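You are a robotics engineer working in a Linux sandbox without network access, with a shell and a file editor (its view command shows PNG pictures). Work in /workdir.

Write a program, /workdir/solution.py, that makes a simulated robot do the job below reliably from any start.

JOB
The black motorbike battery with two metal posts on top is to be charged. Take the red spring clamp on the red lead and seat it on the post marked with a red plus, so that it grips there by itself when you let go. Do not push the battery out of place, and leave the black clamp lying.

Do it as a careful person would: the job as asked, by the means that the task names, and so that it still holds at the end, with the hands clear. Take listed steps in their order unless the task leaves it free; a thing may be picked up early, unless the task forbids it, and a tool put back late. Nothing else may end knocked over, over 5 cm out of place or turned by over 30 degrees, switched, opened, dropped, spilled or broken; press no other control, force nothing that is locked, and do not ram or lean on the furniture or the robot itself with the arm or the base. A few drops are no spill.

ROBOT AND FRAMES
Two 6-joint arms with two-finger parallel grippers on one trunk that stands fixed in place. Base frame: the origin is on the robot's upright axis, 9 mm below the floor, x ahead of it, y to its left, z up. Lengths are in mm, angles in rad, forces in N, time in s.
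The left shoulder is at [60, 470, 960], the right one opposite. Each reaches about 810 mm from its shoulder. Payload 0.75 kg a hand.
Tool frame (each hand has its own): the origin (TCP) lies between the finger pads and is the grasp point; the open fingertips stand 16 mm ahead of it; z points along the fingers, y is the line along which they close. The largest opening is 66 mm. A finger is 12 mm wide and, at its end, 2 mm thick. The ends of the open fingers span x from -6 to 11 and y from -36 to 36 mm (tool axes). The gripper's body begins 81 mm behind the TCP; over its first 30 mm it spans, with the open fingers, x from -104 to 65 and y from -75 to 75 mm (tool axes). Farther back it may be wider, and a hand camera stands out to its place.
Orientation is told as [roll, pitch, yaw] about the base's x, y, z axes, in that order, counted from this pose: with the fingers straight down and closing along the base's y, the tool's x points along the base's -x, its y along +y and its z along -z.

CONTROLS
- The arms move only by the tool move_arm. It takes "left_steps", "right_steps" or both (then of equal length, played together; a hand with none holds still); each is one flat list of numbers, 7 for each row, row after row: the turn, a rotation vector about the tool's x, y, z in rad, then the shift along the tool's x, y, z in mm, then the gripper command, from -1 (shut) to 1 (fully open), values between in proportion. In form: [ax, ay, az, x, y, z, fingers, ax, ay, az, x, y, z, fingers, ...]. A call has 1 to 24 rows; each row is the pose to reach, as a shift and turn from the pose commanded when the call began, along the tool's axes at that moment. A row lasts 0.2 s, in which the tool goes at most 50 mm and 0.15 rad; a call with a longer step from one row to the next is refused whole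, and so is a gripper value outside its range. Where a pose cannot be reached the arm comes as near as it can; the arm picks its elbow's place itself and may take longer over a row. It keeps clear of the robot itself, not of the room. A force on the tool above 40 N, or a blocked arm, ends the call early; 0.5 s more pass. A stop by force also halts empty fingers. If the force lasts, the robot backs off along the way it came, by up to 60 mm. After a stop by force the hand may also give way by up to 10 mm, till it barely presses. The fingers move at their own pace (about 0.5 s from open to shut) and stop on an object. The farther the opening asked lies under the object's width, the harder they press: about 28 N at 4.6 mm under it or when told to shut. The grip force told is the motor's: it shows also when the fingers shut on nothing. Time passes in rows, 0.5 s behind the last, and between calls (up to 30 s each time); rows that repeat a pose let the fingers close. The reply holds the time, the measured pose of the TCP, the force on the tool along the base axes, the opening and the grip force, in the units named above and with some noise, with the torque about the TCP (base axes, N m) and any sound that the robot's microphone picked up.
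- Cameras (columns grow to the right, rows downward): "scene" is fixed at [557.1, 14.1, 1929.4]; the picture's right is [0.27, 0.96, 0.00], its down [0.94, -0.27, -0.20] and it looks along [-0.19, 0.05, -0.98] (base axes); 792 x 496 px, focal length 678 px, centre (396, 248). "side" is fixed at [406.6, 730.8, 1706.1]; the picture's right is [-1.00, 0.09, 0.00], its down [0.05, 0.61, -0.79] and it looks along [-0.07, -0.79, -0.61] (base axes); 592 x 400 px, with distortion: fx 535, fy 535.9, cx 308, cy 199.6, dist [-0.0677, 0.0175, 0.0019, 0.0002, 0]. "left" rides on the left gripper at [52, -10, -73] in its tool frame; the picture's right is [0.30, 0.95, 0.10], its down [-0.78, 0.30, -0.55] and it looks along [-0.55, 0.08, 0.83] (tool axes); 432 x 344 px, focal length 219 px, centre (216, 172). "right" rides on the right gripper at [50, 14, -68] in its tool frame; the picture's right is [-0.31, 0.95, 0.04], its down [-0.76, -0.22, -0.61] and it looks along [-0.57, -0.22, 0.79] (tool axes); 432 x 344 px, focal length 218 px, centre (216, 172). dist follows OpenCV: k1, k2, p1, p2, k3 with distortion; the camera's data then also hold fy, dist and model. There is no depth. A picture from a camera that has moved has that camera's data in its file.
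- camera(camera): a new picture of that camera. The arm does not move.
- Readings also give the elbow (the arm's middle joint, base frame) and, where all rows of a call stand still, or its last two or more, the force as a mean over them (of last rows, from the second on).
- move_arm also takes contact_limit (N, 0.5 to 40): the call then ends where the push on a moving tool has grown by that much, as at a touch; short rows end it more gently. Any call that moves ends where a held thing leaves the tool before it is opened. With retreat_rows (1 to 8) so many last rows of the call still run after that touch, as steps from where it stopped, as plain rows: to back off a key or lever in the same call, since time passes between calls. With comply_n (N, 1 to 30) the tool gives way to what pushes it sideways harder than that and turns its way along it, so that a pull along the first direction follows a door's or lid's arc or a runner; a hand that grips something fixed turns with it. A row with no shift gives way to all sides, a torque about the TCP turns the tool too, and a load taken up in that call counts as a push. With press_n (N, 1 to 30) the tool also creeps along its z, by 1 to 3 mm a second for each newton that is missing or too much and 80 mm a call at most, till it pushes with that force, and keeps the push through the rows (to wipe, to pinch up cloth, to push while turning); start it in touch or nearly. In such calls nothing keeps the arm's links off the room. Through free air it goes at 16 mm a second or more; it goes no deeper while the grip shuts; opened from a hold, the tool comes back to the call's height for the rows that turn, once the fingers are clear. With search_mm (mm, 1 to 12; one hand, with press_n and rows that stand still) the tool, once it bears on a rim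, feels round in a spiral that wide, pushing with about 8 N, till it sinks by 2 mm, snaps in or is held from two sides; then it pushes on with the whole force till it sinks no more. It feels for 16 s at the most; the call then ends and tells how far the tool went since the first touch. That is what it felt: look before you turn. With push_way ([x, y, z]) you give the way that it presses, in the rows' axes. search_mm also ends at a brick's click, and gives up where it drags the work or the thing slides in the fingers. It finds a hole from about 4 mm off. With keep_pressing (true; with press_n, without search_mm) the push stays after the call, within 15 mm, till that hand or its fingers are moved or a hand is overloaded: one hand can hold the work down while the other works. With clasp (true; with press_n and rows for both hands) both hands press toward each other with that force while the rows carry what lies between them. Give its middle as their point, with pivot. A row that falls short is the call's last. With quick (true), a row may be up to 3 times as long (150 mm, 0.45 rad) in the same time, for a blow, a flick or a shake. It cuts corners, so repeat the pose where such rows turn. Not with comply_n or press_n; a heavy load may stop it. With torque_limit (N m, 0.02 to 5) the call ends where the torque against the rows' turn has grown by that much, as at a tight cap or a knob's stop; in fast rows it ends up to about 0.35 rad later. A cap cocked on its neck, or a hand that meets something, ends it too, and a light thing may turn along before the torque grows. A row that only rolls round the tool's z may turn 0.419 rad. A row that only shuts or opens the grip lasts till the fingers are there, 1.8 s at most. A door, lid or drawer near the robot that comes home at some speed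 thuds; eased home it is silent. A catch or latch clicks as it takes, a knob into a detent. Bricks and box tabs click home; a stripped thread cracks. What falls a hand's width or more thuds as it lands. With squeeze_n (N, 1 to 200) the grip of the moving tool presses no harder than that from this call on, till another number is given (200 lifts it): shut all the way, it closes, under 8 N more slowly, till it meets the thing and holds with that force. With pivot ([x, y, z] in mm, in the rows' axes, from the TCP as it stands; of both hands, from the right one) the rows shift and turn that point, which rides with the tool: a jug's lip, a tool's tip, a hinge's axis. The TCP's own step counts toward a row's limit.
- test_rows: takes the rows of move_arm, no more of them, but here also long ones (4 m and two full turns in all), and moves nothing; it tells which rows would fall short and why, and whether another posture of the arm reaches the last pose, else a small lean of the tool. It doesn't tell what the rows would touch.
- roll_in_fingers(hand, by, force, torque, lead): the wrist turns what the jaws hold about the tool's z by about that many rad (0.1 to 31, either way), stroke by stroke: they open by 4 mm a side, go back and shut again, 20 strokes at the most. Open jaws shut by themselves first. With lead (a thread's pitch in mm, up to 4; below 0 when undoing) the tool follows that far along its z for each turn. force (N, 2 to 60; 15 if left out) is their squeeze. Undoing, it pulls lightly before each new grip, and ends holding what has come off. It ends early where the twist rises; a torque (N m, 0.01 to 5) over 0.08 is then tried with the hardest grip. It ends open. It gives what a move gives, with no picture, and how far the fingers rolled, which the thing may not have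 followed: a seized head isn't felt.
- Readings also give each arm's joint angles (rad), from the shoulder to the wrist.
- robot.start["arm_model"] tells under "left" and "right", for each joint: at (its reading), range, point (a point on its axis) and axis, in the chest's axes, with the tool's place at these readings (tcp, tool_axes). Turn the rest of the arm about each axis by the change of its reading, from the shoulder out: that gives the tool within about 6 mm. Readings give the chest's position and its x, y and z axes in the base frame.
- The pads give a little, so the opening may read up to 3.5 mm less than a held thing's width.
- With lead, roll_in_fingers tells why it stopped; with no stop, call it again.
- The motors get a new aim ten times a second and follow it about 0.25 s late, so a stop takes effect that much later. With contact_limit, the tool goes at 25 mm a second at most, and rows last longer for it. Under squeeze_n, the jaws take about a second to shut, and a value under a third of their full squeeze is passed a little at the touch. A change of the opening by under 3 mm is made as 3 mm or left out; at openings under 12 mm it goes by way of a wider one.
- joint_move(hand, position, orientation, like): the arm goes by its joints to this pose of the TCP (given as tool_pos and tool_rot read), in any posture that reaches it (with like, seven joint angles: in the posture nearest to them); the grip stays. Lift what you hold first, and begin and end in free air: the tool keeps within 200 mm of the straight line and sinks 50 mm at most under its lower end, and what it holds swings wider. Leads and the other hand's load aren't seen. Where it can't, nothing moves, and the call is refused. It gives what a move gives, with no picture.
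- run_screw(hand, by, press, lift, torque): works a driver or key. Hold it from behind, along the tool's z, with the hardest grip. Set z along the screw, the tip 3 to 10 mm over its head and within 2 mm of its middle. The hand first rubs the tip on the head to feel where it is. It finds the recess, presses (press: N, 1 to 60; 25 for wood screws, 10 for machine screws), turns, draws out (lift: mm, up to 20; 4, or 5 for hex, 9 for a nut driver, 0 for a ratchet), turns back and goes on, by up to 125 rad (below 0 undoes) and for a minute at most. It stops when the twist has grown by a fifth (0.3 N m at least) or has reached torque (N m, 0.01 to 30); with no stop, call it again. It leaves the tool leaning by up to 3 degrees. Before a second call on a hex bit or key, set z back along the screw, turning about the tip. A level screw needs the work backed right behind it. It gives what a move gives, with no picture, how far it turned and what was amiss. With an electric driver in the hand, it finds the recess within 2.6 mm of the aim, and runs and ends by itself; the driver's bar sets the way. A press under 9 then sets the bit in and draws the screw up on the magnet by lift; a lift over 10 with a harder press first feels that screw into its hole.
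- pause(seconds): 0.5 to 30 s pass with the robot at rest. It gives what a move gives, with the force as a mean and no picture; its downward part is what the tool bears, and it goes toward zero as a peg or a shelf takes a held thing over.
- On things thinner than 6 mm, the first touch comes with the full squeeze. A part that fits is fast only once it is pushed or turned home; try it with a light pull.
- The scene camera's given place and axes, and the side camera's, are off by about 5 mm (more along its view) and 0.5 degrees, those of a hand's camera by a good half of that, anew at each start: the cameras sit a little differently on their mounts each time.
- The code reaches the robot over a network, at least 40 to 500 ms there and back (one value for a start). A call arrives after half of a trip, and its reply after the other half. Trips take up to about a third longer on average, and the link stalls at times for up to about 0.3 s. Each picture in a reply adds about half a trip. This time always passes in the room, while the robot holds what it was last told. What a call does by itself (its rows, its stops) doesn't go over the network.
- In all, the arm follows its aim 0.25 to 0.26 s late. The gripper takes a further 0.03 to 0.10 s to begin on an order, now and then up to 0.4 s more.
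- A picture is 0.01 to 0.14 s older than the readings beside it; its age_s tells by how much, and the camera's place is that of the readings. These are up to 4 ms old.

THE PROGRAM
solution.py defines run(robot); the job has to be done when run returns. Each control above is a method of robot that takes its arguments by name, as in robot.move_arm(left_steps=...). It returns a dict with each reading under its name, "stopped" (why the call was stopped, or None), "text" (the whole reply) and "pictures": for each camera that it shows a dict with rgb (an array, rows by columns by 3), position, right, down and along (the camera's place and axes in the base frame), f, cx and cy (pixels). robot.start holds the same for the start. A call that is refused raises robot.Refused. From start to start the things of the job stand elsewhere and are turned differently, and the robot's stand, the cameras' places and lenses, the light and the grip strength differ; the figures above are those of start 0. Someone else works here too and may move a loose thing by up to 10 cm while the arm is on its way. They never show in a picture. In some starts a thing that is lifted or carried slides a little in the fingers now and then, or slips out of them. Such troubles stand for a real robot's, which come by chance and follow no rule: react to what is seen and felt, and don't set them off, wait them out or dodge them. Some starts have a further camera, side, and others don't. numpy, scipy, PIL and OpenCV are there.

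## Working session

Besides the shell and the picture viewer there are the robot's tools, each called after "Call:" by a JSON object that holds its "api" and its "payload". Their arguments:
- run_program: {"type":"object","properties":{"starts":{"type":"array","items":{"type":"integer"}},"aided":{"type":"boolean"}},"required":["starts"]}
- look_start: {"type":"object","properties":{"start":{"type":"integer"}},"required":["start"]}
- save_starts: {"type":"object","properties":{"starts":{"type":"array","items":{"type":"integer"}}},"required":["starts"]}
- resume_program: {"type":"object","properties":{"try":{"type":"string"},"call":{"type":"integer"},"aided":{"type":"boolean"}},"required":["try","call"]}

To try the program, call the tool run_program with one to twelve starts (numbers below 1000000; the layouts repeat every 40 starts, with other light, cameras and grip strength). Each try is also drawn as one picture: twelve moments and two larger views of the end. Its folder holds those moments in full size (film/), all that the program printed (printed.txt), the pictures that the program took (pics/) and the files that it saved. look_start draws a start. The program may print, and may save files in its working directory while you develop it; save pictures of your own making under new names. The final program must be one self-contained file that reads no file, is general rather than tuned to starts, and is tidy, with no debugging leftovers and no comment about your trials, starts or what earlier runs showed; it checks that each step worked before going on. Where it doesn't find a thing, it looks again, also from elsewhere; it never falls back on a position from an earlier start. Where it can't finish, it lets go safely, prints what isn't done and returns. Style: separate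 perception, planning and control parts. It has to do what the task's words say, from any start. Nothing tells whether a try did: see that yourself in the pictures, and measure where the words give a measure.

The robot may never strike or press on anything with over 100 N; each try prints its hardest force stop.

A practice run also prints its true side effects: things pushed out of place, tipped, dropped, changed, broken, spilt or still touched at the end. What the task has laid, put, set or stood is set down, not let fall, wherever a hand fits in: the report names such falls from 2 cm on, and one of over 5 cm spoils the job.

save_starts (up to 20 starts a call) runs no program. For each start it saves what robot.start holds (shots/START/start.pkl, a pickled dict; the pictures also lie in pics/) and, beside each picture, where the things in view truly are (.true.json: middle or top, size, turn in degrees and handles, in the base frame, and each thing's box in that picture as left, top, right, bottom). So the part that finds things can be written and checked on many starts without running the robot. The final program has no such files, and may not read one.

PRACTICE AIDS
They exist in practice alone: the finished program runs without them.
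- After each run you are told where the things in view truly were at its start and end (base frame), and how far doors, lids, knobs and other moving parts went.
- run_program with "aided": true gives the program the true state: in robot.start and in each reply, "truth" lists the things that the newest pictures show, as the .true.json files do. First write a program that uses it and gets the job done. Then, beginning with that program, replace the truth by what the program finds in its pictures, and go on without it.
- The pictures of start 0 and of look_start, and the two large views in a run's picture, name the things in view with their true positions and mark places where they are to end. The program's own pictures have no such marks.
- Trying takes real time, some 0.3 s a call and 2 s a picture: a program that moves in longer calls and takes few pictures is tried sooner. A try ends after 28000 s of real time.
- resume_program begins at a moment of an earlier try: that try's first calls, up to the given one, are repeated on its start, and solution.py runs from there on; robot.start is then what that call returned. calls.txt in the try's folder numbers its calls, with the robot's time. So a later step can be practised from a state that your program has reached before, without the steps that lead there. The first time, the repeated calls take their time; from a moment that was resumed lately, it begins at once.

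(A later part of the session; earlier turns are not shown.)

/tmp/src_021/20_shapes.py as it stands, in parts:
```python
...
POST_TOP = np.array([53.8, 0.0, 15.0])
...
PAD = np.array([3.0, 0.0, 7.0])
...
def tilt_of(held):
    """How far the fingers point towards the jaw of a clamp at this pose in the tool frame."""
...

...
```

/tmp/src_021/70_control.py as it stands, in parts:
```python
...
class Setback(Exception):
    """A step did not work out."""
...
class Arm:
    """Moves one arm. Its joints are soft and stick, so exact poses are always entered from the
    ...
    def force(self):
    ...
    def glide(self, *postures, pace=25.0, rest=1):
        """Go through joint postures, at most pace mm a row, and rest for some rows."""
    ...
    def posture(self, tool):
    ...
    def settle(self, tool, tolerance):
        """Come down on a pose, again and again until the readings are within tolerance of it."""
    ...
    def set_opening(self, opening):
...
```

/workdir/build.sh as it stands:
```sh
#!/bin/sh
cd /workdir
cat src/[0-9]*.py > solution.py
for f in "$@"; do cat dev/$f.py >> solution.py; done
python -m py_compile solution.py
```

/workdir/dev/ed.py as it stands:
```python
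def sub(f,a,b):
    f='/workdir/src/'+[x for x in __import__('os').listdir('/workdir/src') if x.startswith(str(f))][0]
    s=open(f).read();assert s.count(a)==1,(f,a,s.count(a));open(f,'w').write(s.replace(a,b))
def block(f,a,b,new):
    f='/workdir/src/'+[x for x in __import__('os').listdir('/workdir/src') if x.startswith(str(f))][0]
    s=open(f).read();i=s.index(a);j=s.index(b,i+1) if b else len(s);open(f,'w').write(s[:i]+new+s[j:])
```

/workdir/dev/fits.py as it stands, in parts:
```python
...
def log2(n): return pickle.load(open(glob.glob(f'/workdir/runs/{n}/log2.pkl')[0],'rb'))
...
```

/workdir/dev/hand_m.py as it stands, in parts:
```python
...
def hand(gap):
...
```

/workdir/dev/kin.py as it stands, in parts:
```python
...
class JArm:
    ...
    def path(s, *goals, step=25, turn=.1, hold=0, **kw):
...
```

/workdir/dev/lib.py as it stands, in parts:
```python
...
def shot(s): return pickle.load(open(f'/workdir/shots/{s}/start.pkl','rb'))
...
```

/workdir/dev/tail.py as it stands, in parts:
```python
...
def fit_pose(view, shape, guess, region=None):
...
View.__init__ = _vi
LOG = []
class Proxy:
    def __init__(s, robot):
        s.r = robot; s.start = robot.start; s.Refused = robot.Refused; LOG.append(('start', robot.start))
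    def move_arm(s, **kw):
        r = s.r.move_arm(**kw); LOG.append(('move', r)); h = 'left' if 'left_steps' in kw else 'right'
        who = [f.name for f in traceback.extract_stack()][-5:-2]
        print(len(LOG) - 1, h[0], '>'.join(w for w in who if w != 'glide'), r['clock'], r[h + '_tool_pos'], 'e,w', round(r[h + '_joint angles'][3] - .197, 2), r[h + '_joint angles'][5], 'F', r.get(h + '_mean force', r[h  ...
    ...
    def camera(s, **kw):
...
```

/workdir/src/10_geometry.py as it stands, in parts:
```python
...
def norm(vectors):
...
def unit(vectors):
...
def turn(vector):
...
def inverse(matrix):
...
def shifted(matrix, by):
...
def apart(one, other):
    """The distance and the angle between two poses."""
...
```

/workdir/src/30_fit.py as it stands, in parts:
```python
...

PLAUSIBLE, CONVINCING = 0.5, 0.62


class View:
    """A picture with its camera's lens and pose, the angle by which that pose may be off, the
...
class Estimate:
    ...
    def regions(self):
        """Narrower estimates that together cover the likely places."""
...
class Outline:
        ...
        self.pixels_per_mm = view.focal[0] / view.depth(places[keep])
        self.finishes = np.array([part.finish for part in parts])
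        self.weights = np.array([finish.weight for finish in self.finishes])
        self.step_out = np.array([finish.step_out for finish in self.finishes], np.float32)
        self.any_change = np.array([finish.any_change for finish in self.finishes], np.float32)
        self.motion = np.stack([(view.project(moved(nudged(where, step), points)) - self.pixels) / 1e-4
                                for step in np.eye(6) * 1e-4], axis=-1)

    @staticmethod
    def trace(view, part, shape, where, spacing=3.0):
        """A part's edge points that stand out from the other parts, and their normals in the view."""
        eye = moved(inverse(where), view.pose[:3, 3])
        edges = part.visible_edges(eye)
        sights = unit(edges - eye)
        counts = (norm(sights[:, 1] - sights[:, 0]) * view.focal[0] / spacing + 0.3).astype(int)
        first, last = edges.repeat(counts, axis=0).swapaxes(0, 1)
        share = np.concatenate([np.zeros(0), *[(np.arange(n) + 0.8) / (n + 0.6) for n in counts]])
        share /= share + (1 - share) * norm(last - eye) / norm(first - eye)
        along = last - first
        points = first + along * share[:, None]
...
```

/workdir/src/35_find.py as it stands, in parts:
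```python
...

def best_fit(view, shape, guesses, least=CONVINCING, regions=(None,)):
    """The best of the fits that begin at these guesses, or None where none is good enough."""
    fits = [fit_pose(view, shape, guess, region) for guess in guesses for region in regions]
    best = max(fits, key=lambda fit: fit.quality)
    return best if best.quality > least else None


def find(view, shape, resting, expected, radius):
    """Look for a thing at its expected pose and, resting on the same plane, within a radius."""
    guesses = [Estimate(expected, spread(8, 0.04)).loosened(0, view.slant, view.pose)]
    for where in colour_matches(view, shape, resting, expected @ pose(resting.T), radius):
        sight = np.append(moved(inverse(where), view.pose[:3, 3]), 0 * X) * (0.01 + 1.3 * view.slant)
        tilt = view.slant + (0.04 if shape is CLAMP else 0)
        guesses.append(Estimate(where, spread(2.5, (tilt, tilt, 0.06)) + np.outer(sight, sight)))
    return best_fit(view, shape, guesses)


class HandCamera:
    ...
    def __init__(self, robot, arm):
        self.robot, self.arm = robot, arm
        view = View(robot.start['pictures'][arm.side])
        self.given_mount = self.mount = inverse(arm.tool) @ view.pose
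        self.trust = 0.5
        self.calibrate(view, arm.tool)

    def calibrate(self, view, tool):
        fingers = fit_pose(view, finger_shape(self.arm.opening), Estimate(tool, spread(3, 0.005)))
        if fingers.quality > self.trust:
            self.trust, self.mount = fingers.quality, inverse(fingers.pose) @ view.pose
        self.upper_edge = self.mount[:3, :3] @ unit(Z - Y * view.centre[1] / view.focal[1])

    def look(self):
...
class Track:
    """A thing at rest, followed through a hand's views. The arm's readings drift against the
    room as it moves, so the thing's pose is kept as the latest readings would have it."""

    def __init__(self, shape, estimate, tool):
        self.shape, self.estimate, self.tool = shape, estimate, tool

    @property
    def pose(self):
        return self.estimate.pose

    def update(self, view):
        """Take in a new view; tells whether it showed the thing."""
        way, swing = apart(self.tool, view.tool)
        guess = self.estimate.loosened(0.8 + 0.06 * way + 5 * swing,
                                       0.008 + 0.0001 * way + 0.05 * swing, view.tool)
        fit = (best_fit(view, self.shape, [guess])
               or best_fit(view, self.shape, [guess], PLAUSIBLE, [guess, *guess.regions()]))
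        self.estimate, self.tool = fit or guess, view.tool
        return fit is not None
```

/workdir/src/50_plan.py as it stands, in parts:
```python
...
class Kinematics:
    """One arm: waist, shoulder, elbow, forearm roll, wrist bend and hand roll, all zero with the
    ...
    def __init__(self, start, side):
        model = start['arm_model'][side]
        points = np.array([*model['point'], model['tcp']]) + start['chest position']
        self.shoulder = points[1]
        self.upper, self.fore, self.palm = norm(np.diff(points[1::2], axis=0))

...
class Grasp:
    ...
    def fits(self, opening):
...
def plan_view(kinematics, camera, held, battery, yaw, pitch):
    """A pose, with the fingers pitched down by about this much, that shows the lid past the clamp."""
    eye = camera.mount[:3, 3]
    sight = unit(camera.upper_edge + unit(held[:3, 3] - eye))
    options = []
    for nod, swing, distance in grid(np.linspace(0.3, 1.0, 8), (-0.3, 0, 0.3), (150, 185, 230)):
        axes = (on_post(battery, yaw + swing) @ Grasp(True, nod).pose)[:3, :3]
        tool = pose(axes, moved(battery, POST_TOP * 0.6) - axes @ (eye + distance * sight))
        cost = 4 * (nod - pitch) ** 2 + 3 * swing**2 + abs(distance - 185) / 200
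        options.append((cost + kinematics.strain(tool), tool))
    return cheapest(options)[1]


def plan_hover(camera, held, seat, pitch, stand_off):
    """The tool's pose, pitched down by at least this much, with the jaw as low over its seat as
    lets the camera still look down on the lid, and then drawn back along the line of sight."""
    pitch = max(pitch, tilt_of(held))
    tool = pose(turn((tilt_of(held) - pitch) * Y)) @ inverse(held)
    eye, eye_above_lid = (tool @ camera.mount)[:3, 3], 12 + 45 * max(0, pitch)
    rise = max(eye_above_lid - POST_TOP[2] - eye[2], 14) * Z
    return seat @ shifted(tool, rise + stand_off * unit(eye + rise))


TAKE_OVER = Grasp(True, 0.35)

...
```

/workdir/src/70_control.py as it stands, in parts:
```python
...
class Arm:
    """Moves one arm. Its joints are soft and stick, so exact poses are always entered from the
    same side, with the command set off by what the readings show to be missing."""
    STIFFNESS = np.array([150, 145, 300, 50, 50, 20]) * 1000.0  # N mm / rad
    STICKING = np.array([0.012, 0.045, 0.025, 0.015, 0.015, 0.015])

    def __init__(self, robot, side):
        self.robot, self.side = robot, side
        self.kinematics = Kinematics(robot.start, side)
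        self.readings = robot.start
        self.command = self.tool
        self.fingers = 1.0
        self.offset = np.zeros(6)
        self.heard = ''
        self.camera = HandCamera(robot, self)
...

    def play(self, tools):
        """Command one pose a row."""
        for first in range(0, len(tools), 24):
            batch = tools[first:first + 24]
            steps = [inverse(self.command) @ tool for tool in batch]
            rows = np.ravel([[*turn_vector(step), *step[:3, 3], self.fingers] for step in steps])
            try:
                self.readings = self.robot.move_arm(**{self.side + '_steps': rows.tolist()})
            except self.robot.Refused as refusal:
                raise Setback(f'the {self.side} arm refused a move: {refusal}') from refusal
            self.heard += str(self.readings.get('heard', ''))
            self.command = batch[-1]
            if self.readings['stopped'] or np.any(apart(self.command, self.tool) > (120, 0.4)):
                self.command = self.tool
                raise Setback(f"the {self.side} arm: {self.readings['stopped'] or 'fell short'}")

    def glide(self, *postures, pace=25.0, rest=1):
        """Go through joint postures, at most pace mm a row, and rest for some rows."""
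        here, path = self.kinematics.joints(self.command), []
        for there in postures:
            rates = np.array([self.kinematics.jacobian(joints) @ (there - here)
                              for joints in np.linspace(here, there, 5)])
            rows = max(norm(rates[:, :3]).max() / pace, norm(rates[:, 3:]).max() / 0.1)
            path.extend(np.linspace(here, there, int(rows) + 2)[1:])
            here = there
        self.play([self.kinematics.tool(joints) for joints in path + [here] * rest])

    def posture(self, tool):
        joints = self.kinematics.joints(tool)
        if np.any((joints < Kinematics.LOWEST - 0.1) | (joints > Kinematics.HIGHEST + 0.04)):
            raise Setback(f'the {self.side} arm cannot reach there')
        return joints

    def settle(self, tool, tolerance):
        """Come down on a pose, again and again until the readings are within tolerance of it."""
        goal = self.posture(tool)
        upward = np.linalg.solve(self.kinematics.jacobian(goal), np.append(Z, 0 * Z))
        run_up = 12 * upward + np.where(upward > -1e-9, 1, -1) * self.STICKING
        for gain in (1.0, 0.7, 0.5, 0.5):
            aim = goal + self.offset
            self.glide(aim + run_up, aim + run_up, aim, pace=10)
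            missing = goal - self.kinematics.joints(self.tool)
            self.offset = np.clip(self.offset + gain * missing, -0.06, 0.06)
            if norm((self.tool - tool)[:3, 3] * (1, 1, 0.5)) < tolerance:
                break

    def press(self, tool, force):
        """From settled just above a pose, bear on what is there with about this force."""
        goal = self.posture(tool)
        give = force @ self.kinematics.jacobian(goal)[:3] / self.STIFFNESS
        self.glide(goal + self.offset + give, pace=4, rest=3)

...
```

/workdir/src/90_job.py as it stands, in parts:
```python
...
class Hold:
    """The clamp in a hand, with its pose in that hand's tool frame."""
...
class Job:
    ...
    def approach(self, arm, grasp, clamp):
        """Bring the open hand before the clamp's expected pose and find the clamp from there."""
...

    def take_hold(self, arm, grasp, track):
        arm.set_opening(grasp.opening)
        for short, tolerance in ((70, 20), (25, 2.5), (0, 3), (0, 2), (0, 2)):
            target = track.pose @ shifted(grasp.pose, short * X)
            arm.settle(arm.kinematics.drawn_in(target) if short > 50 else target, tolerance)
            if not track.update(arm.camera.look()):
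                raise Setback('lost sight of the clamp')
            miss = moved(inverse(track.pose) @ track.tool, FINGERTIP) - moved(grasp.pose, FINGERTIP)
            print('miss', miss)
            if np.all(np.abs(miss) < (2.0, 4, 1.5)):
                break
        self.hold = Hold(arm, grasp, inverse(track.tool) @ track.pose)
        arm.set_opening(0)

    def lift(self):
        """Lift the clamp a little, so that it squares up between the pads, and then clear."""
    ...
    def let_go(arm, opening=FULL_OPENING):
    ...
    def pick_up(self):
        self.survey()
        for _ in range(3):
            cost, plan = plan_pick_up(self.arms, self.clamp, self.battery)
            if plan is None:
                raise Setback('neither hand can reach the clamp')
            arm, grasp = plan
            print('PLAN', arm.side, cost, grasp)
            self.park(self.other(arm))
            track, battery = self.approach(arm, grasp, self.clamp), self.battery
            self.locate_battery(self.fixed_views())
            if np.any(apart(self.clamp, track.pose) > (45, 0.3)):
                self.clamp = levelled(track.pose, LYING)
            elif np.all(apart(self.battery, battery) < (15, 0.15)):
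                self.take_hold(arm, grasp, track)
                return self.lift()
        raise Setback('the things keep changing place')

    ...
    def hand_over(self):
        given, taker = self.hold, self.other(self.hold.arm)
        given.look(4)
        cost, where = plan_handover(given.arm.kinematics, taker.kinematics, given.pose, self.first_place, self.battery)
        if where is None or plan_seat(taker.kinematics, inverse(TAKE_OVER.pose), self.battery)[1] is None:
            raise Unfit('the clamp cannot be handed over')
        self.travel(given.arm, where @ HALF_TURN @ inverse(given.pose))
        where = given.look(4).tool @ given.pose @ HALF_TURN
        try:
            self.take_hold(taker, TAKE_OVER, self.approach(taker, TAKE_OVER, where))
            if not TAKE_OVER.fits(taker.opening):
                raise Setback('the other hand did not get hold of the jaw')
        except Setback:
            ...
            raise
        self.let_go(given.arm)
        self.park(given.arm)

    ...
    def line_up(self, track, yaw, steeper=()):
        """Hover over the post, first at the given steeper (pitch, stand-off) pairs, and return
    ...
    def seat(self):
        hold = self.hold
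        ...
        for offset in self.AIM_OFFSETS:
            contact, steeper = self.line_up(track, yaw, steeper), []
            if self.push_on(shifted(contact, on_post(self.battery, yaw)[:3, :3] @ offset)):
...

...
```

```bash
cd /workdir && export OMP_NUM_THREADS=1 OPENBLAS_NUM_THREADS=1 && grep -v "fit[0-9]* battery" runs/022_start55/printed.txt | sed -n '/^19 /,/^38 /p' | cut -c1-160; grep -h "set_opening" runs/02*/printed.txt | grep "take_hold" | grep -v "gap [46]" | sed 's/.*F \[//' | cut -c1-40 | tr '\n' '|'; python dev/full.py 500 3 None 022_start55:37,42,58
```

```text
19 l pick_up>lift 39.1 [377.0, 190.7, 1020.7] e,w 0.83 2.009 F [-9.7, 6.7, -5.9] gap 0.0 stopped in row 7 (left hand): the held thing left the tool; the command
Setback: the left arm: stopped in row 7 (left hand): the held thing left the tool; the commanded pose is now the measured one.
20 l recover>let_go>set_opening 41.5 [376.9, 190.8, 1020.7] e,w 0.83 2.009 F [-9.87, 6.57, -5.25] gap 41.7  
21 l recover>let_go 43.6 [385.5, 190.6, 1066.8] e,w 0.57 2.194 F [-21.0, 14.0, -10.0] gap 41.7  
22 l run>recover>set_opening 45.9 [385.3, 190.7, 1067.8] e,w 0.57 2.197 F [-12.78, 8.8, -7.55] gap 65.7  
23 l park>travel 50.9 [316.4, 461.1, 1169.0] e,w 1.55 1.538 F [8.86, -1.18, 9.76] gap 65.7  
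24 cam scene ([483.0, 25.0, 941.0], -17.0, 2)
25 cam scene ([483.0, 25.0, 941.0], -17.0, 2)
      fit22 clamp [473.2  54.5 906.2] d [  6.2 -21.  -11.6] [ 0.1 -0.3  1.3] Q 0.2
      fit23 clamp [332.5 237.8 891.6] d [-8.   0.1 -5.8] [ 3.2  2.7 -0. ] Q 0.88
      fit24 clamp [685.3 259.2 927.1] d [28.9 -0.8 12.3] [ 1.8 -0.1 -0.9] Q 0.42
      fit25 clamp [674.  156.8 960.5] d [ 59.5   3.5 -27.8] [ 1.5  0.6 -0.9] Q 0.37
PLAN left 0.2962744289474785 Grasp(on_jaw=True, tilt=np.float64(0.37499999999999994), lean=np.float64(0.0))
26 l approach>travel 58.3 [351.4, 222.1, 1010.7] e,w 1.1 1.892 F [-13.68, 10.76, -5.82] gap 65.7  
27 cam left ([483.0, 25.0, 941.0], -17.0, 2)
      fit26 fingers [ 345.8  225.2 1010. ] d [5.1 1.  2.8] [-0.2  0.3  0.2] Q 0.74
      fit27 clamp [340.3 230.3 883.4] d [-7.5  4.2 10.5] [ 0.9 -0.4  0.1] Q 0.86
      fit28 clamp [340.5 230.4 883.6] d [-8.   1.6  0.6] [ 0.8 -0.7  0.9] Q 0.88
      fit29 clamp [447.7 199.7 877.8] d [-14.4   2.5  -8.1] [3.4 2.  0.4] Q 0.34
      fit30 clamp [348.  187.  881.7] d [-9.9  1.1 -0.7] [-3.7 -1.5 -1.2] Q 0.2
28 cam scene ([483.0, 25.0, 941.0], -17.0, 2)
29 l pick_up>take_hold>set_opening 62.4 [351.2, 221.9, 1010.7] e,w 1.1 1.892 F [-12.42, 9.87, -4.44] gap 41.7  
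30 l take_hold>settle 65.7 [356.0, 213.1, 921.0] e,w 1.22 1.679 F [0.3, 0.7, 4.9] gap 41.7  
31 l take_hold>settle 69.4 [361.7, 217.7, 954.2] e,w 1.19 1.728 F [1.6, -0.6, 4.9] gap 41.7  
32 cam left ([483.0, 25.0, 941.0], -17.0, 2)
      fit33 clamp [340.2 229.7 882.7] d [-0.8  0.7  0.1] [ 0.   0.3 -0.1] Q 0.9
miss [66.96  3.3   5.32]
33 l take_hold>settle 72.6 [365.2, 217.2, 905.0] e,w 1.26 1.595 F [-2.7, 2.9, 3.1] gap 41.7  
34 l take_hold>settle 75.7 [361.1, 218.4, 909.3] e,w 1.28 1.595 F [3.3, -0.3, 5.9] gap 41.7  
35 l take_hold>settle 78.6 [361.1, 217.2, 908.6] e,w 1.27 1.597 F [-2.2, 1.8, 3.8] gap 41.7  
36 l take_hold>settle 81.5 [361.3, 218.7, 908.5] e,w 1.27 1.599 F [0.7, 2.0, 4.9] gap 41.7  
37 cam left ([483.0, 25.0, 941.0], -17.0, 2)
      fit34 clamp [339.8 229.6 881.6] d [-1.2  0.2 -0.3] [-0.1  0.6 -0. ] Q 0.94
miss [22.37  2.66  8.51]
38 l take_hold>settle 84.8 [362.7, 219.1, 886.9] e,w 1.32 1.515 F [-4.8, 5.2, 11.2] gap 41.7  
1.32, -0.87, 9.67] gap 21.1  |5.31, 0.89, 7.46] gap 21.1  |-5.74, 8.53, 2.6] gap 21.3  |0.97, 0.17, 5.57] gap 21.0  |-2.27, 4.1, 2.55] gap 21.3  |-7.6, 11.93, 2.72] gap 21.0  |3.17, -1.66, 6.08] gap 21.1  |-6.55, 6.13, 2.67] gap 21.4  |-0.45, 1.52, 7.6] gap 23.6  |1.5, -0.34, 5.17] gap 21.1  |-1.68, 2.65, 4.69] gap 21.0  |3.94, -2.13, 6.85] gap 20.9  |3.25, -2.01, 5.96] gap 20.9  |-0.19, 1.17, 4.51] gap 21.1  |-0.78, 2.06, 4.92] gap 21.1  |4.87, -2.28, 9.67] gap 21.0  |-5.07, 4.16, 3.75] gap 21.1  |-0.28, 1.5, 5.12] gap 21.0  |0.97, 0.44, 7.23] gap 20.9  |9.33, -8.47, 10.04] gap 21.4  |2.61, 0.9, 5.21] gap 21.1  |6.91, -4.15, 6.7] gap 20.9  |3.21, -1.36, 6.2] gap 21.1  |7.31, -4.68, 11.13] gap 21.0  |1.14, -0.79, 5.84] gap 21.0  |-0.56, 1.18, 5.58] gap 20.9  |5.73, -3.12, 8.96] gap 21.0  |-1.34, 8.44, 34.79] gap 22.2 stopped in |-3.94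, 3.63, 5.15] gap 21.0  |
```

View /tmp/a.png

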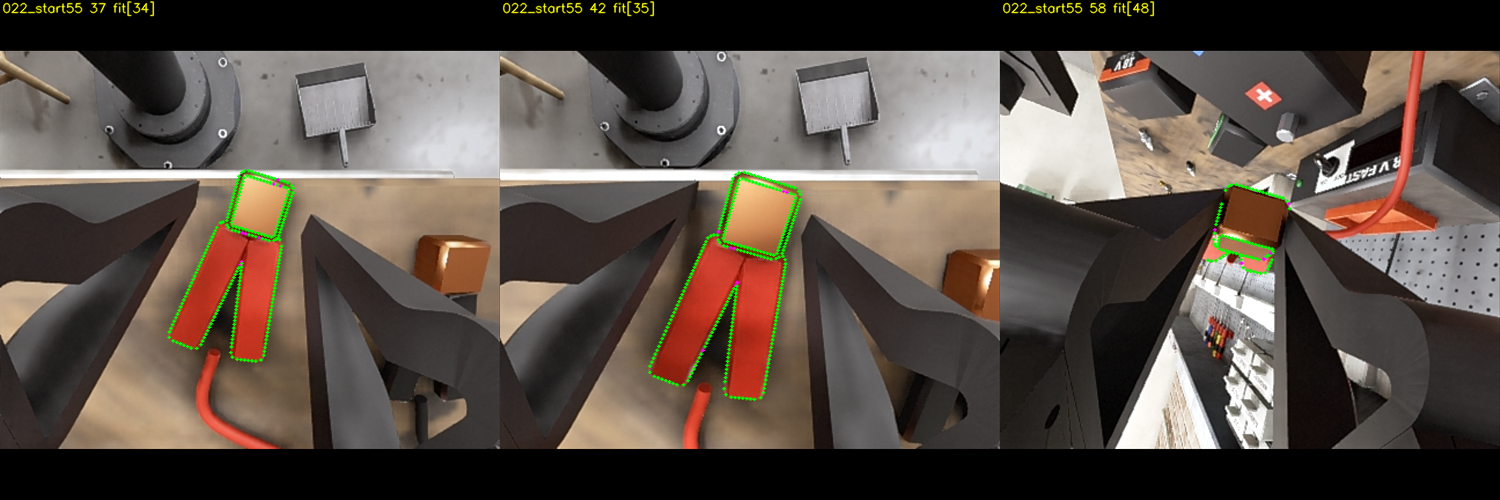

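```bash
cd /workdir && export OMP_NUM_THREADS=1 OPENBLAS_NUM_THREADS=1 && python - <<'E'
exec(open('/workdir/dev/fits.py').read().split("if __name__")[0])
L,F=log2('022_start55')
print(L[19][1]['text'][:1200]);print(list(L[19][1].keys()));print(L[53][1]['stopped'])
for n in(1,17,18,19,20,23): print(n,L[n][1].get('left_tool_pos'),L[n][1].get('left_tool_rot'))
E
grep -h "park>travel\|Setback: the .* arm" runs/020_start13/printed.txt runs/022_start55/printed.txt runs/019_start1/printed.txt | cut -c1-110
```

```text
clock: 39.1
left_tool_pos: [377.0, 190.7, 1020.7]
left_tool_rot: [0.04, 0.466, -0.058]
left_force: [-9.7, 6.7, -5.9]
left_moment: [-0.2, -0.33, 0.07]
left_finger_gap: 0.0
left_grip_force: 24.4
left_joint angles: [0.625, 0.518, 0.0, 1.025, 0.23, 2.009, 0.611]
left_elbow: [223.1, 352.8, 1190.9]
right_tool_pos: [300.3, -469.9, 1157.2]
right_tool_rot: [0.0, 0.008, 0.002]
right_force: [-0.8, -1.4, -2.1]
right_moment: [0.13, -0.34, 0.08]
right_finger_gap: 66.0
right_grip_force: 0.0
right_joint angles: [0.0, -0.335, 0.0, 1.588, 0.0, 1.901, -0.002]
right_elbow: [16.9, -469.8, 1262.9]
left joints allow a turn about the tool's z of: [3.665, -2.443]
chest position: [0.1, 0.1, 960.1]
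chest axes: [[1.0, 0.0, 0.0], [0.0, 1.0, 0.0], [0.0, 0.0, 1.0]]
heard: thud
stopped in row 7 (left hand): the held thing left the tool; the commanded pose is now the measured one
['stopped', 'text', 'clock', 'left_tool_pos', 'left_tool_rot', 'left_force', 'left_moment', 'left_finger_gap', 'left_grip_force', 'left_joint angles', 'left_elbow', 'right_tool_pos', 'right_tool_rot', 'right_force', 'right_moment', 'right_finger_gap', 'right_grip_force', 'right_joint angles', 'right_elbow', "left joints allow a turn about the tool's z of", 'chest position', 'chest axes', 'heard', 'stopped in row 7 (left hand)', 'truth', 'pictures']
stopped in row 1 (left hand): the force on the tool passed its limit at 44 N (the readings are from after the stop); the commanded pose is now the measured one
1 [322.0, 472.5, 1205.4] [-0.014, -0.386, 0.005]
17 [371.7, 193.7, 894.7] [0.032, 0.459, -0.063]
18 None None
19 [377.0, 190.7, 1020.7] [0.04, 0.466, -0.058]
20 [376.9, 190.8, 1020.7] [0.04, 0.466, -0.058]
23 [316.4, 461.1, 1169.0] [-0.028, -0.391, 0.016]
1 l park>travel 5.7 [322.1, 473.2, 1206.9] e,w 1.36 1.66 F [8.18, -0.46, 10.95] gap 66.1  
2 r park>travel 10.6 [322.4, -472.7, 1206.6] e,w 1.36 1.662 F [8.3, 0.93, 11.16] gap 66.1  
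Setback: the left arm: stopped in row 5 (left hand): the held thing left the tool; the commanded pose is now t
27 l park>travel 55.2 [321.4, 473.0, 1207.0] e,w 1.36 1.656 F [7.6, -0.8, 10.9] gap 66.1  
28 l park>travel 56.2 [321.2, 473.4, 1206.8] e,w 1.37 1.656 F [8.85, -0.72, 11.23] gap 66.1  
71 l park>travel 139.7 [363.4, 425.4, 1192.0] e,w 1.28 1.637 F [11.3, -2.1, 8.9] gap 42.0  
72 l park>travel 141.5 [321.9, 473.7, 1207.4] e,w 1.37 1.651 F [9.16, -1.02, 8.52] gap 42.0  
Setback: the left arm: stopped in row 6 (left hand): the held thing left the tool; the commanded pose is now t
95 l park>travel 182.8 [321.4, 472.5, 1207.1] e,w 1.37 1.655 F [8.4, -0.8, 10.4] gap 66.1  
96 l park>travel 183.8 [321.0, 473.2, 1206.5] e,w 1.37 1.653 F [8.94, -0.9, 11.56] gap 66.1  
182 l park>travel 358.9 [456.1, 329.7, 1156.0] e,w 1.43 1.417 F [4.9, -3.3, -4.2] gap 65.5  
183 l park>travel 364.3 [322.1, 473.1, 1203.3] e,w 1.38 1.648 F [2.4, -1.3, -7.1] gap 65.5  
184 l park>travel 365.3 [322.1, 473.1, 1203.4] e,w 1.38 1.648 F [2.61, -1.3, -6.95] gap 65.5  
1 l park>travel 4.8 [322.0, 472.5, 1205.4] e,w 1.37 1.655 F [8.8, -1.4, 11.37] gap 66.0  
Setback: the left arm: stopped in row 7 (left hand): the held thing left the tool; the commanded pose is now t
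23 l park>travel 50.9 [316.4, 461.1, 1169.0] e,w 1.55 1.538 F [8.86, -1.18, 9.76] gap 65.7  
Setback: the left arm: stopped in row 1 (left hand): the force on the tool passed its limit at 44 N (the readi
77 l park>travel 181.7 [321.3, 473.4, 1204.7] e,w 1.37 1.656 F [2.72, -1.26, -7.45] gap 42.0  
116 l park>travel 271.3 [390.2, 361.9, 1175.9] e,w 1.38 1.438 F [10.8, -1.8, 5.3] gap 65.7  
117 l park>travel 274.1 [319.9, 470.1, 1204.6] e,w 1.38 1.656 F [2.58, -0.26, -7.04] gap 65.7  
Setback: the right arm: stopped in row 6 (right hand): the held thing left the tool; the commanded pose is now
19 r park>travel 31.6 [319.5, -468.9, 1210.0] e,w 1.36 1.656 F [8.85, 1.16, 12.43] gap 65.6  
117 r park>travel 230.6 [317.8, -472.0, 1210.3] e,w 1.37 1.656 F [9.31, 1.22, 12.39] gap 41.8  
204 r park>travel 404.5 [318.0, -471.0, 1206.5] e,w 1.38 1.651 F [2.09, 0.94, -6.8] gap 41.8  
239 r park>travel 462.2 [318.6, -472.6, 1204.3] e,w 1.39 1.646 F [0.0, -1.6, -10.1] gap 66.0  
240 r park>travel 463.0 [318.6, -472.6, 1204.3] e,w 1.39 1.646 F [0.67, -1.79, -10.09] gap 66.0  
```

```bash
cd /workdir && export OMP_NUM_THREADS=1 OPENBLAS_NUM_THREADS=1 && python - <<'E'
exec(open('/workdir/dev/fits.py').read().split("if __name__")[0])
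import os,re
L,F=log2('022_start55')
print(L[21][1]['text'].split('chest axes')[1]);print(L[0][1]['arm_model']['left']['range'])
seen={}
for d in sorted(glob.glob('runs/01[789]*')+glob.glob('runs/02*')):
    L,F=log2(os.path.basename(d))
    for n,(t,r) in enumerate(L):
        if t=='move':
            for l in r['text'].split('chest axes')[1].split('\n')[1:]:
                seen.setdefault(re.sub(r'-?\d+\.?\d*','#',l),[]).append((d[5:],n,l))
for k,v in seen.items(): print(len(v),v[0])
E
```

```text
: [[1.0, 0.0, 0.0], [0.0, 1.0, 0.0], [0.0, 0.0, 1.0]]
[[-3.05433, 3.05433], [-1.81514, 1.22173], [0.0, 0.0], [0.03491, 3.10669], [-3.05433, 3.05433], [-1.8326, 2.19911], [-3.05433, 3.05433]]
33 ('017_start14', 60, 'heard: snap')
3 ('017_start2', 119, 'heard: thud')
2 ('019_start1', 15, 'stopped in row 6 (right hand): the held thing left the tool; the commanded pose is now the measured one')
1 ('019_start13', 39, 'stops so far: 1')
1 ('019_start13', 39, 'stopped in row 11 (left hand): the arm was blocked; the commanded pose is now the measured one')
52 ('019_start13', 43, 'stops so far: 2, the hardest at 40 N')
9 ('019_start13', 43, 'stopped in row 5 (left hand): the force on the tool passed its limit at 40 N (the readings are from after the stop); the commanded pose is now the measured one')
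3 ('020_start13', 23, 'stopped in row 5 (left hand): the held thing left the tool; the commanded pose is now the measured one')
```

```bash
cd /workdir && export OMP_NUM_THREADS=1 OPENBLAS_NUM_THREADS=1 && python - <<'E'
exec(open('dev/ed.py').read())
sub(30,'PLAUSIBLE, CONVINCING = 0.5, 0.62\n\n\n','\n')
block(35,'def best_fit','def find(','''def best_fit(view, shape, guesses, regions=(None,)):
    """The best of the fits that begin at these guesses, or None where none is convincing."""
    fits = [fit_pose(view, shape, guess, region) for guess in guesses for region in regions]
    best = max(fits, key=lambda fit: fit.quality)
    return best if best.quality > 0.6 else None


''')
sub(35,"[guess], PLAUSIBLE, [guess, *guess.regions()]))","[guess], guess.regions()))")
sub(35,'''        self.upper_edge = self.mount[:3, :3] @ unit(Z - Y * view.centre[1] / view.focal[1])
''','''
    @property
    def outermost_sight(self):
        """In tool axes, the line of sight that passes the pads as widely as the picture reaches."""
        upper_border = self.mount[:3, :3] @ (Y + self.half_height * Z)
        return unit(np.cross(upper_border, np.cross(X, PAD - self.mount[:3, 3])))
''')
sub(35,'''        self.trust = 0.5
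''','''        self.trust, self.half_height = 0.5, view.centre[1] / view.focal[1]
''')
sub(50,'camera.upper_edge','camera.outermost_sight')
block(50,'def plan_hover','TAKE_OVER =','''def plan_hover(camera, held, seat, pitch, stand_off):
    """The tool's pose, pitched down by at least this much, with the jaw so far over its seat that
    the camera sees the post down to its foot, and then drawn back along the line of sight."""
    tool = pose(turn(min(0, tilt_of(held) - pitch) * Y)) @ inverse(held)
    eye, sight = (tool @ camera.mount)[:3, 3], tool[:3, :3] @ camera.outermost_sight
    eye_above_lid = max(12, -0.75 * sight[2] * norm(eye))
    rise = max(14, eye_above_lid - POST_TOP[2] - eye[2]) * Z
    return seat @ shifted(tool, rise + stand_off * unit(eye + rise))


''')
sub(70,'''    def play(self, tools):''','''    @property
    def felt_command(self):
        """The pose that the motors pull towards, going by their torques."""
        joints = self.kinematics.joints(self.tool)
        load = np.append(self.force, np.multiply(self.readings[self.side + '_moment'], 1000))
        give = load @ self.kinematics.jacobian(joints) / self.STIFFNESS
        return self.kinematics.tool(joints - give)

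    def play(self, tools):''')
sub(70,'''        for there in postures:
''','''        for there in np.clip(postures, *self.LIMITS):
''')
sub(70,'''    STICKING = np.array([0.012, 0.045, 0.025, 0.015, 0.015, 0.015])
''','''    STICKING = np.array([0.012, 0.045, 0.025, 0.015, 0.015, 0.015])
    LIMITS = Kinematics.LOWEST - 0.1, Kinematics.HIGHEST + 0.04
''')
sub(70,"np.any((joints < Kinematics.LOWEST - 0.1) | (joints > Kinematics.HIGHEST + 0.04))","np.any(joints != np.clip(joints, *self.LIMITS))")
block(70,'    def settle','    def press','''    def settle(self, tool, tolerance):
        """Come down on a pose, again and again until the readings are within tolerance of it,
        easing off where something bears the hand."""
        goal = self.posture(tool)
        jacobian = self.kinematics.jacobian(goal)
        upward = np.linalg.solve(jacobian, np.append(Z, 0 * Z))
        run_up = 12 * upward + np.where(upward > -1e-9, 1, -1) * self.STICKING
        for gain in (1.0, 0.7, 0.5, 0.5):
            aim = goal + self.offset
            self.glide(aim + run_up, aim + run_up, aim, pace=10)
            missing = goal - self.kinematics.joints(self.tool)
            relief = max(0, self.force[2] - 10) * jacobian[2] / self.STIFFNESS
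            self.offset = np.clip(self.offset + gain * missing + relief, -0.06, 0.06)
            if norm((self.tool - tool)[:3, 3] * (1, 1, 0.5)) < tolerance:
                break

''')
sub(90,'''        self.hold = Hold(arm, grasp, inverse(track.tool) @ track.pose)
        arm.set_opening(0)
''','''        arm.set_opening(0)
        return Hold(arm, grasp, inverse(track.tool) @ track.pose)
''')
sub(90,"                self.take_hold(arm, grasp, track)\n","                self.hold = self.take_hold(arm, grasp, track)\n")
block(90,"        try:\n            self.take_hold(taker","        self.let_go(given.arm)","""        taken = self.take_hold(taker, TAKE_OVER, self.approach(taker, TAKE_OVER, where))
        if not TAKE_OVER.fits(taker.opening):
            raise Setback('the other hand did not get hold of the jaw')
        self.hold = taken
""")
sub(90,"    def take_hold(self, arm, grasp, track):\n",'''    @staticmethod
    def take_hold(arm, grasp, track):
        """Close in on the clamp step by step, looking after each, and shut the fingers on it."""
''')
s=open('dev/tail.py').read()
s=s.replace("LOG = []\n","""LOG = []
_play = Arm.play
def _pl(self, tools):
    try: _play(self, tools)
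    finally: print('      felt', (self.felt_command - self.command)[:3, 3].round(1), apart(self.felt_command, self.command).round(3), apart(self.tool, self.command).round(3))
Arm.play = _pl
""")
open('dev/tail.py','w').write(s)
E
./build.sh tail; python - <<'E'
exec(open('/workdir/dev/lib.py').read())
class R: pass
for s in(0,1,7):
    R.start=shot(s)
    print([ (Arm(R,h).camera.outermost_sight) for h in('left','right')])
E
```

```text
[array([0.13, 0.14, 0.98]), array([ 0.07, -0.17,  0.98])]
[array([-0.06,  0.13,  0.99]), array([ 0.04, -0.17,  0.98])]
[array([0.19, 0.16, 0.97]), array([ 0.03, -0.23,  0.97])]
```

```bash
cd /workdir && python - <<'E'
exec(open('dev/ed.py').read())
sub(90,"self.line_up(track, yaw, steeper), []","self.line_up(track, yaw, steeper), [(0.42, 2)]")
E
./build.sh tail
```

```text
(no output)
```

Call:
{"api": "run_program", "payload": {"starts": [47,44,46,48,50,51,53,58], "aided": true}}

```text
start 47: the program ran to its end; ended at 95 s after 41 calls; force stops 0; side effects: none; picture: runs/023_start47/film.png
truly, at the start (base frame, mm): charging clamp middle [345.0, 166.0, 897.0], turned -93.0 degrees; motorbike battery middle [376.0, -63.0, 957.0], turned -2.0 degrees; battery pack middle [348.0, -226.0, 915.0], turned -81.0 degrees; charging clamp middle [350.0, 286.0, 897.0], turned -93.0 degrees; red charging lead middle [508.0, 123.0, 893.0]; battery pack middle [477.0, -231.0, 915.0], turned -111.0 degrees; charger mode dial middle [618.0, 115.0, 974.0], turned to 0.0 degrees (shut 0.0, open 90.0); black charging lead middle [486.0, 349.0, 893.0]; battery charger switch middle [622.0, 188.0, 946.0], turned to 0.0 degrees (shut 0.0, open 90.0); tool pack charger switch middle [605.0, -162.0, 946.0], turned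 to 0.0 degrees (shut 0.0, open 90.0); clean spark plug middle [412.0, -394.0, 898.0], turned 24.0 degrees; electrics bench first drawer middle [510.0, 108.0, 770.0], slid to 0.0 (shut 0.0, open 440.0)
truly, at the end (base frame, mm): charging clamp middle [430.0, -65.0, 1069.0], turned -167.0 degrees; motorbike battery middle [376.0, -63.0, 957.0], turned -2.0 degrees; clean spark plug middle [412.0, -394.0, 898.0], turned 24.0 degrees; sooty spark plug middle [442.0, -540.0, 898.0], turned 17.0 degrees; charging clamp middle [350.0, 286.0, 897.0], turned -93.0 degrees; black charging lead middle [486.0, 349.0, 893.0]; spark plug tester switch middle [587.0, -531.0, 946.0], turned to 0.0 degrees (shut 0.0, open 90.0); battery pack middle [348.0, -226.0, 915.0], turned -81.0 degrees; spark plug tester hood middle [684.0, -511.0, 1066.0], turned to -0.0 degrees (shut 0.0, open 100.0); spark plug tester test button middle [586.0, -611.0, 929.0], slid to -0.0 (shut 0.0, open 5.0); battery pack middle [477.0, -231.0, 915.0], turned -111.0 degrees
truly, parts that move: charger mode dial turns from 0 (shut) to 90 (open) degrees: 0 at the start, 0 to 0 on the way, 0 at the end; battery charger switch turns from 0 (shut) to 90 (open) degrees: 0 at the start, 0 to 0 on the way, 0 at the end; tool pack charger switch turns from 0 (shut) to 90 (open) degrees: 0 at the start, 0 to 0 on the way, 0 at the end; electrics bench first drawer slides from 0 (shut) to 440 (open) mm: 0 at the start, 0 to 0 on the way, 0 at the end; spark plug tester switch turns from 0 (shut) to 90 (open) degrees: 0 at the start, 0 to 0 on the way, 0 at the end; spark plug tester hood turns from 0 (shut) to 100 (open) degrees: -0 at the start, -0 to -0 on the way, -0 at the end; electrics bench second drawer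 slides from 0 (shut) to 440 (open) mm: 0 at the start, 0 to 0 on the way, 0 at the end; electrics bench third drawer slides from 0 (shut) to 440 (open) mm: 0 at the start, 0 to 0 on the way, 0 at the end

start 44: the program ran to its end; ended at 86 s after 42 calls; force stops 0; side effects: none; picture: runs/023_start44/film.png
truly, at the start (base frame, mm): charging clamp middle [455.0, 112.0, 894.0], turned -86.0 degrees; motorbike battery middle [454.0, -42.0, 954.0], turned -164.0 degrees; charging clamp middle [447.0, 232.0, 894.0], turned -86.0 degrees; battery pack middle [520.0, -283.0, 912.0], turned -82.0 degrees
truly, at the end (base frame, mm): charging clamp middle [402.0, -57.0, 1066.0], turned -120.0 degrees; motorbike battery middle [454.0, -42.0, 954.0], turned -164.0 degrees; battery pack middle [520.0, -283.0, 912.0], turned -82.0 degrees; charging clamp middle [447.0, 232.0, 894.0], turned -86.0 degrees; clean spark plug middle [611.0, -487.0, 895.0], turned 40.0 degrees; black charging lead middle [596.0, 332.0, 890.0]
truly, parts that move: battery charger switch turns from 0 (shut) to 90 (open) degrees: 0 at the start, 0 to 0 on the way, 0 at the end; charger mode dial turns from 0 (shut) to 90 (open) degrees: 0 at the start, 0 to 0 on the way, 0 at the end; electrics bench first drawer slides from 0 (shut) to 440 (open) mm: 0 at the start, 0 to 0 on the way, 0 at the end; electrics bench second drawer slides from 0 (shut) to 440 (open) mm: 0 at the start, 0 to 0 on the way, 0 at the end; tool pack charger switch turns from 0 (shut) to 90 (open) degrees: 0 at the start, 0 to 0 on the way, 0 at the end; electrics bench third drawer slides from 0 (shut) to 440 (open) mm: 51.7 at the start, 51.7 to 51.7 on the way, 51.7 at the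 end

start 46: the program ran to its end; ended at 80 s after 44 calls; force stops 0; side effects: none; picture: runs/023_start46/film.png
truly, at the start (base frame, mm): charging clamp middle [440.0, 164.0, 884.0], turned -88.0 degrees; motorbike battery middle [450.0, 26.0, 945.0], turned 115.0 degrees; charging clamp middle [436.0, 284.0, 884.0], turned -88.0 degrees; clean spark plug middle [559.0, -411.0, 886.0], turned 44.0 degrees; battery pack middle [477.0, -231.0, 903.0], turned -105.0 degrees; sooty spark plug middle [570.0, -589.0, 886.0], turned 27.0 degrees; red charging lead middle [597.0, 137.0, 880.0]; black charging lead middle [555.0, 363.0, 880.0]
truly, at the end (base frame, mm): charging clamp middle [427.0, 75.0, 1056.0], turned -103.0 degrees; motorbike battery middle [450.0, 26.0, 945.0], turned 115.0 degrees; clean spark plug middle [559.0, -411.0, 886.0], turned 44.0 degrees; charging clamp middle [436.0, 284.0, 884.0], turned -88.0 degrees; battery pack middle [477.0, -231.0, 903.0], turned -105.0 degrees; sooty spark plug middle [570.0, -589.0, 886.0], turned 27.0 degrees; black charging lead middle [555.0, 363.0, 880.0]
truly, parts that move: charger mode dial turns from 0 (shut) to 90 (open) degrees: 0 at the start, 0 to 0 on the way, 0 at the end; battery charger switch turns from 0 (shut) to 90 (open) degrees: 0 at the start, 0 to 0 on the way, 0 at the end; electrics bench first drawer slides from 0 (shut) to 440 (open) mm: 0 at the start, 0 to 0 on the way, 0 at the end; electrics bench second drawer slides from 0 (shut) to 440 (open) mm: 0 at the start, 0 to 0 on the way, 0 at the end; tool pack charger switch turns from 0 (shut) to 90 (open) degrees: 0 at the start, 0 to 0 on the way, 0 at the end; electrics bench third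 drawer slides from 0 (shut) to 440 (open) mm: 74.1 at the start, 74.1 to 74.1 on the way, 74.1 at the end

start 48: the program ran to its end; ended at 74 s after 41 calls; force stops 0; side effects: none; picture: runs/023_start48/film.png
truly, at the start (base frame, mm): charging clamp middle [344.0, 152.0, 885.0], turned -84.0 degrees; motorbike battery middle [425.0, 15.0, 946.0], turned 96.0 degrees; charging clamp middle [331.0, 272.0, 885.0], turned -84.0 degrees; red charging lead middle [518.0, 133.0, 881.0]; clean spark plug middle [549.0, -432.0, 887.0], turned 58.0 degrees; black charging lead middle [473.0, 367.0, 881.0]; battery pack middle [413.0, -223.0, 904.0], turned -91.0 degrees; sooty spark plug middle [554.0, -529.0, 887.0], turned 26.0 degrees; charger mode dial middle [623.0, 146.0, 963.0], turned to 0.0 degrees (shut 0.0, open 90.0); battery charger switch middle [614.0, 218.0, 935.0], turned to 0.0 degrees (shut 0.0, open 90.0); battery pack middle [526.0, -234.0, 904.0], turned -80.0 degrees
truly, at the end (base frame, mm): charging clamp middle [419.0, 68.0, 1057.0], turned -113.0 degrees; motorbike battery middle [425.0, 15.0, 946.0], turned 96.0 degrees; clean spark plug middle [549.0, -432.0, 887.0], turned 58.0 degrees; battery pack middle [413.0, -223.0, 904.0], turned -91.0 degrees; black charging lead middle [473.0, 367.0, 881.0]; sooty spark plug middle [554.0, -529.0, 887.0], turned 26.0 degrees; charging clamp middle [331.0, 272.0, 885.0], turned -84.0 degrees; battery pack middle [526.0, -234.0, 904.0], turned -80.0 degrees
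truly, parts that move: charger mode dial turns from 0 (shut) to 90 (open) degrees: 0 at the start, 0 to 0 on the way, 0 at the end; battery charger switch turns from 0 (shut) to 90 (open) degrees: 0 at the start, 0 to 0 on the way, 0 at the end; electrics bench first drawer slides from 0 (shut) to 440 (open) mm: 0 at the start, 0 to 0 on the way, 0 at the end; electrics bench second drawer slides from 0 (shut) to 440 (open) mm: 63.7 at the start, 63.7 to 63.7 on the way, 63.7 at the end; tool pack charger switch turns from 0 (shut) to 90 (open) degrees: 0 at the start, 0 to 0 on the way, 0 at the end; electrics bench third drawer slides from 0 (shut) to 440 (open) mm: 0 at the start, 0 to 0 on the way, 0 at the end

start 50: the program ran to its end; ended at 140 s after 64 calls; force stops 0; side effects: none; picture: runs/023_start50/film.png
truly, at the start (base frame, mm): charging clamp middle [509.0, 105.0, 896.0], turned -90.0 degrees; motorbike battery middle [498.0, -66.0, 956.0], turned -87.0 degrees; charging clamp middle [510.0, 225.0, 896.0], turned -90.0 degrees; battery pack middle [528.0, -288.0, 914.0], turned -72.0 degrees
truly, at the end (base frame, mm): charging clamp middle [501.0, -120.0, 1068.0], turned 102.0 degrees; motorbike battery middle [498.0, -66.0, 956.0], turned -87.0 degrees; clean spark plug middle [527.0, -533.0, 898.0], turned -17.0 degrees; battery pack middle [528.0, -288.0, 914.0], turned -72.0 degrees; charging clamp middle [510.0, 225.0, 896.0], turned -90.0 degrees
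truly, parts that move: battery charger switch turns from 0 (shut) to 90 (open) degrees: 0 at the start, 0 to 0 on the way, 0 at the end; charger mode dial turns from 0 (shut) to 90 (open) degrees: 0 at the start, 0 to 0 on the way, 0 at the end; electrics bench first drawer slides from 0 (shut) to 440 (open) mm: 0 at the start, 0 to 0 on the way, 0 at the end; electrics bench second drawer slides from 0 (shut) to 440 (open) mm: 0 at the start, 0 to 0 on the way, 0 at the end; tool pack charger switch turns from 0 (shut) to 90 (open) degrees: 0 at the start, 0 to 0 on the way, 0 at the end; electrics bench third drawer slides from 0 (shut) to 440 (open) mm: 0 at the start, 0 to 0 on the way, 0 at the end

start 51: the program ran to its end; ended at 114 s after 45 calls; force stops 0; side effects: none; picture: runs/023_start51/film.png
truly, at the start (base frame, mm): charging clamp middle [466.0, 96.0, 878.0], turned -90.0 degrees; motorbike battery middle [457.0, -133.0, 939.0], turned -125.0 degrees; battery pack middle [491.0, -286.0, 897.0], turned -109.0 degrees; hand brush middle [500.0, 735.0, 910.0], turned -95.0 degrees; charging clamp middle [467.0, 216.0, 878.0], turned -90.0 degrees; battery pack middle [618.0, -296.0, 897.0], turned -84.0 degrees
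truly, at the end (base frame, mm): charging clamp middle [426.0, -177.0, 1050.0], turned -129.0 degrees; motorbike battery middle [457.0, -133.0, 939.0], turned -125.0 degrees; clean spark plug middle [555.0, -485.0, 880.0], turned 29.0 degrees; battery pack middle [491.0, -286.0, 897.0], turned -109.0 degrees; hand brush middle [500.0, 735.0, 910.0], turned -95.0 degrees; charging clamp middle [467.0, 216.0, 878.0], turned -90.0 degrees
truly, parts that move: electrics bench first drawer slides from 0 (shut) to 440 (open) mm: 68.3 at the start, 68.3 to 68.3 on the way, 68.3 at the end; charger mode dial turns from 0 (shut) to 90 (open) degrees: 0 at the start, 0 to 0 on the way, 0 at the end; battery charger switch turns from 0 (shut) to 90 (open) degrees: 0 at the start, 0 to 0 on the way, 0 at the end; electrics bench second drawer slides from 0 (shut) to 440 (open) mm: 0 at the start, 0 to 0 on the way, 0 at the end; tool pack charger switch turns from 0 (shut) to 90 (open) degrees: 0 at the start, 0 to 0 on the way, 0 at the end; electrics bench third drawer slides from 0 (shut) to 440 (open) mm: 0 at the start, 0 to 0 on the way, 0 at the end

start 53: the program ran to its end; ended at 426 s after 189 calls; force stops 0; side effects: none; picture: runs/023_start53/film.png
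truly, at the start (base frame, mm): charging clamp middle [357.0, 34.0, 885.0], turned -91.0 degrees; motorbike battery middle [442.0, -80.0, 948.0], turned 158.0 degrees; charging clamp middle [358.0, 154.0, 885.0], turned -91.0 degrees; black charging lead middle [463.0, 217.0, 881.0]; battery pack middle [375.0, -361.0, 903.0], turned -118.0 degrees; red charging lead middle [540.0, -14.0, 881.0]; charger mode dial middle [632.0, -7.0, 962.0], turned to 0.0 degrees (shut 0.0, open 90.0); battery charger switch middle [633.0, 66.0, 935.0], turned to 0.0 degrees (shut 0.0, open 90.0); battery pack middle [509.0, -362.0, 903.0], turned -98.0 degrees
truly, at the end (base frame, mm): charging clamp middle [385.0, -67.0, 1059.0], turned -126.0 degrees; motorbike battery middle [439.0, -72.0, 948.0], turned 169.0 degrees; hand brush middle [394.0, 673.0, 916.0], turned -96.0 degrees; battery pack middle [375.0, -361.0, 903.0], turned -118.0 degrees; clean spark plug middle [405.0, -527.0, 887.0], turned -5.0 degrees; battery pack middle [509.0, -362.0, 903.0], turned -98.0 degrees; sooty spark plug middle [481.0, -668.0, 887.0], turned 19.0 degrees; black charging lead middle [463.0, 217.0, 881.0]; spark plug tester switch middle [625.0, -654.0, 935.0], turned to 0.0 degrees (shut 0.0, open 90.0)
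truly, parts that move: charger mode dial turns from 0 (shut) to 90 (open) degrees: 0 at the start, 0 to 0 on the way, 0 at the end; battery charger switch turns from 0 (shut) to 90 (open) degrees: 0 at the start, 0 to 0 on the way, 0 at the end; spark plug tester switch turns from 0 (shut) to 90 (open) degrees: 0 at the start, 0 to 0 on the way, 0 at the end; electrics bench first drawer slides from 0 (shut) to 440 (open) mm: 0 at the start, 0 to 0 on the way, 0 at the end; electrics bench second drawer slides from 0 (shut) to 440 (open) mm: 0 at the start, 0 to 0 on the way, 0 at the end; tool pack charger switch turns from 0 (shut) to 90 (open) degrees: 0 at the start, 0 to 0 on the way, 0 at the end; electrics bench third drawer slides from 0 (shut) to 440 (open) mm: 0 at the start, 0 to 0 on the way, 0 at the end

start 58: the program ran to its end; ended at 289 s after 127 calls; force stops 0; side effects: none; picture: runs/023_start58/film.png
truly, at the start (base frame, mm): charging clamp middle [498.0, 112.0, 897.0], turned -90.0 degrees; motorbike battery middle [521.0, -50.0, 958.0], turned -66.0 degrees; charging clamp middle [499.0, 232.0, 897.0], turned -90.0 degrees; battery pack middle [535.0, -290.0, 916.0], turned -83.0 degrees
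truly, at the end (base frame, mm): charging clamp middle [543.0, -100.0, 1069.0], turned 154.0 degrees; motorbike battery middle [521.0, -50.0, 958.0], turned -66.0 degrees; clean spark plug middle [522.0, -525.0, 899.0], turned -7.0 degrees; battery pack middle [535.0, -290.0, 916.0], turned -83.0 degrees; hand brush middle [531.0, 751.0, 928.0], turned -95.0 degrees; charging clamp middle [499.0, 232.0, 897.0], turned -90.0 degrees; sooty spark plug middle [626.0, -590.0, 899.0], turned 20.0 degrees
truly, parts that move: charger mode dial turns from 0 (shut) to 90 (open) degrees: 0 at the start, 0 to 0 on the way, 0 at the end; battery charger switch turns from 0 (shut) to 90 (open) degrees: 0 at the start, 0 to 0 on the way, 0 at the end; electrics bench first drawer slides from 0 (shut) to 440 (open) mm: 0 at the start, 0 to 0 on the way, 0 at the end; electrics bench second drawer slides from 0 (shut) to 440 (open) mm: 87.4 at the start, 87.4 to 87.4 on the way, 87.4 at the end; tool pack charger switch turns from 0 (shut) to 90 (open) degrees: 0 at the start, 0 to 0 on the way, 0 at the end
```

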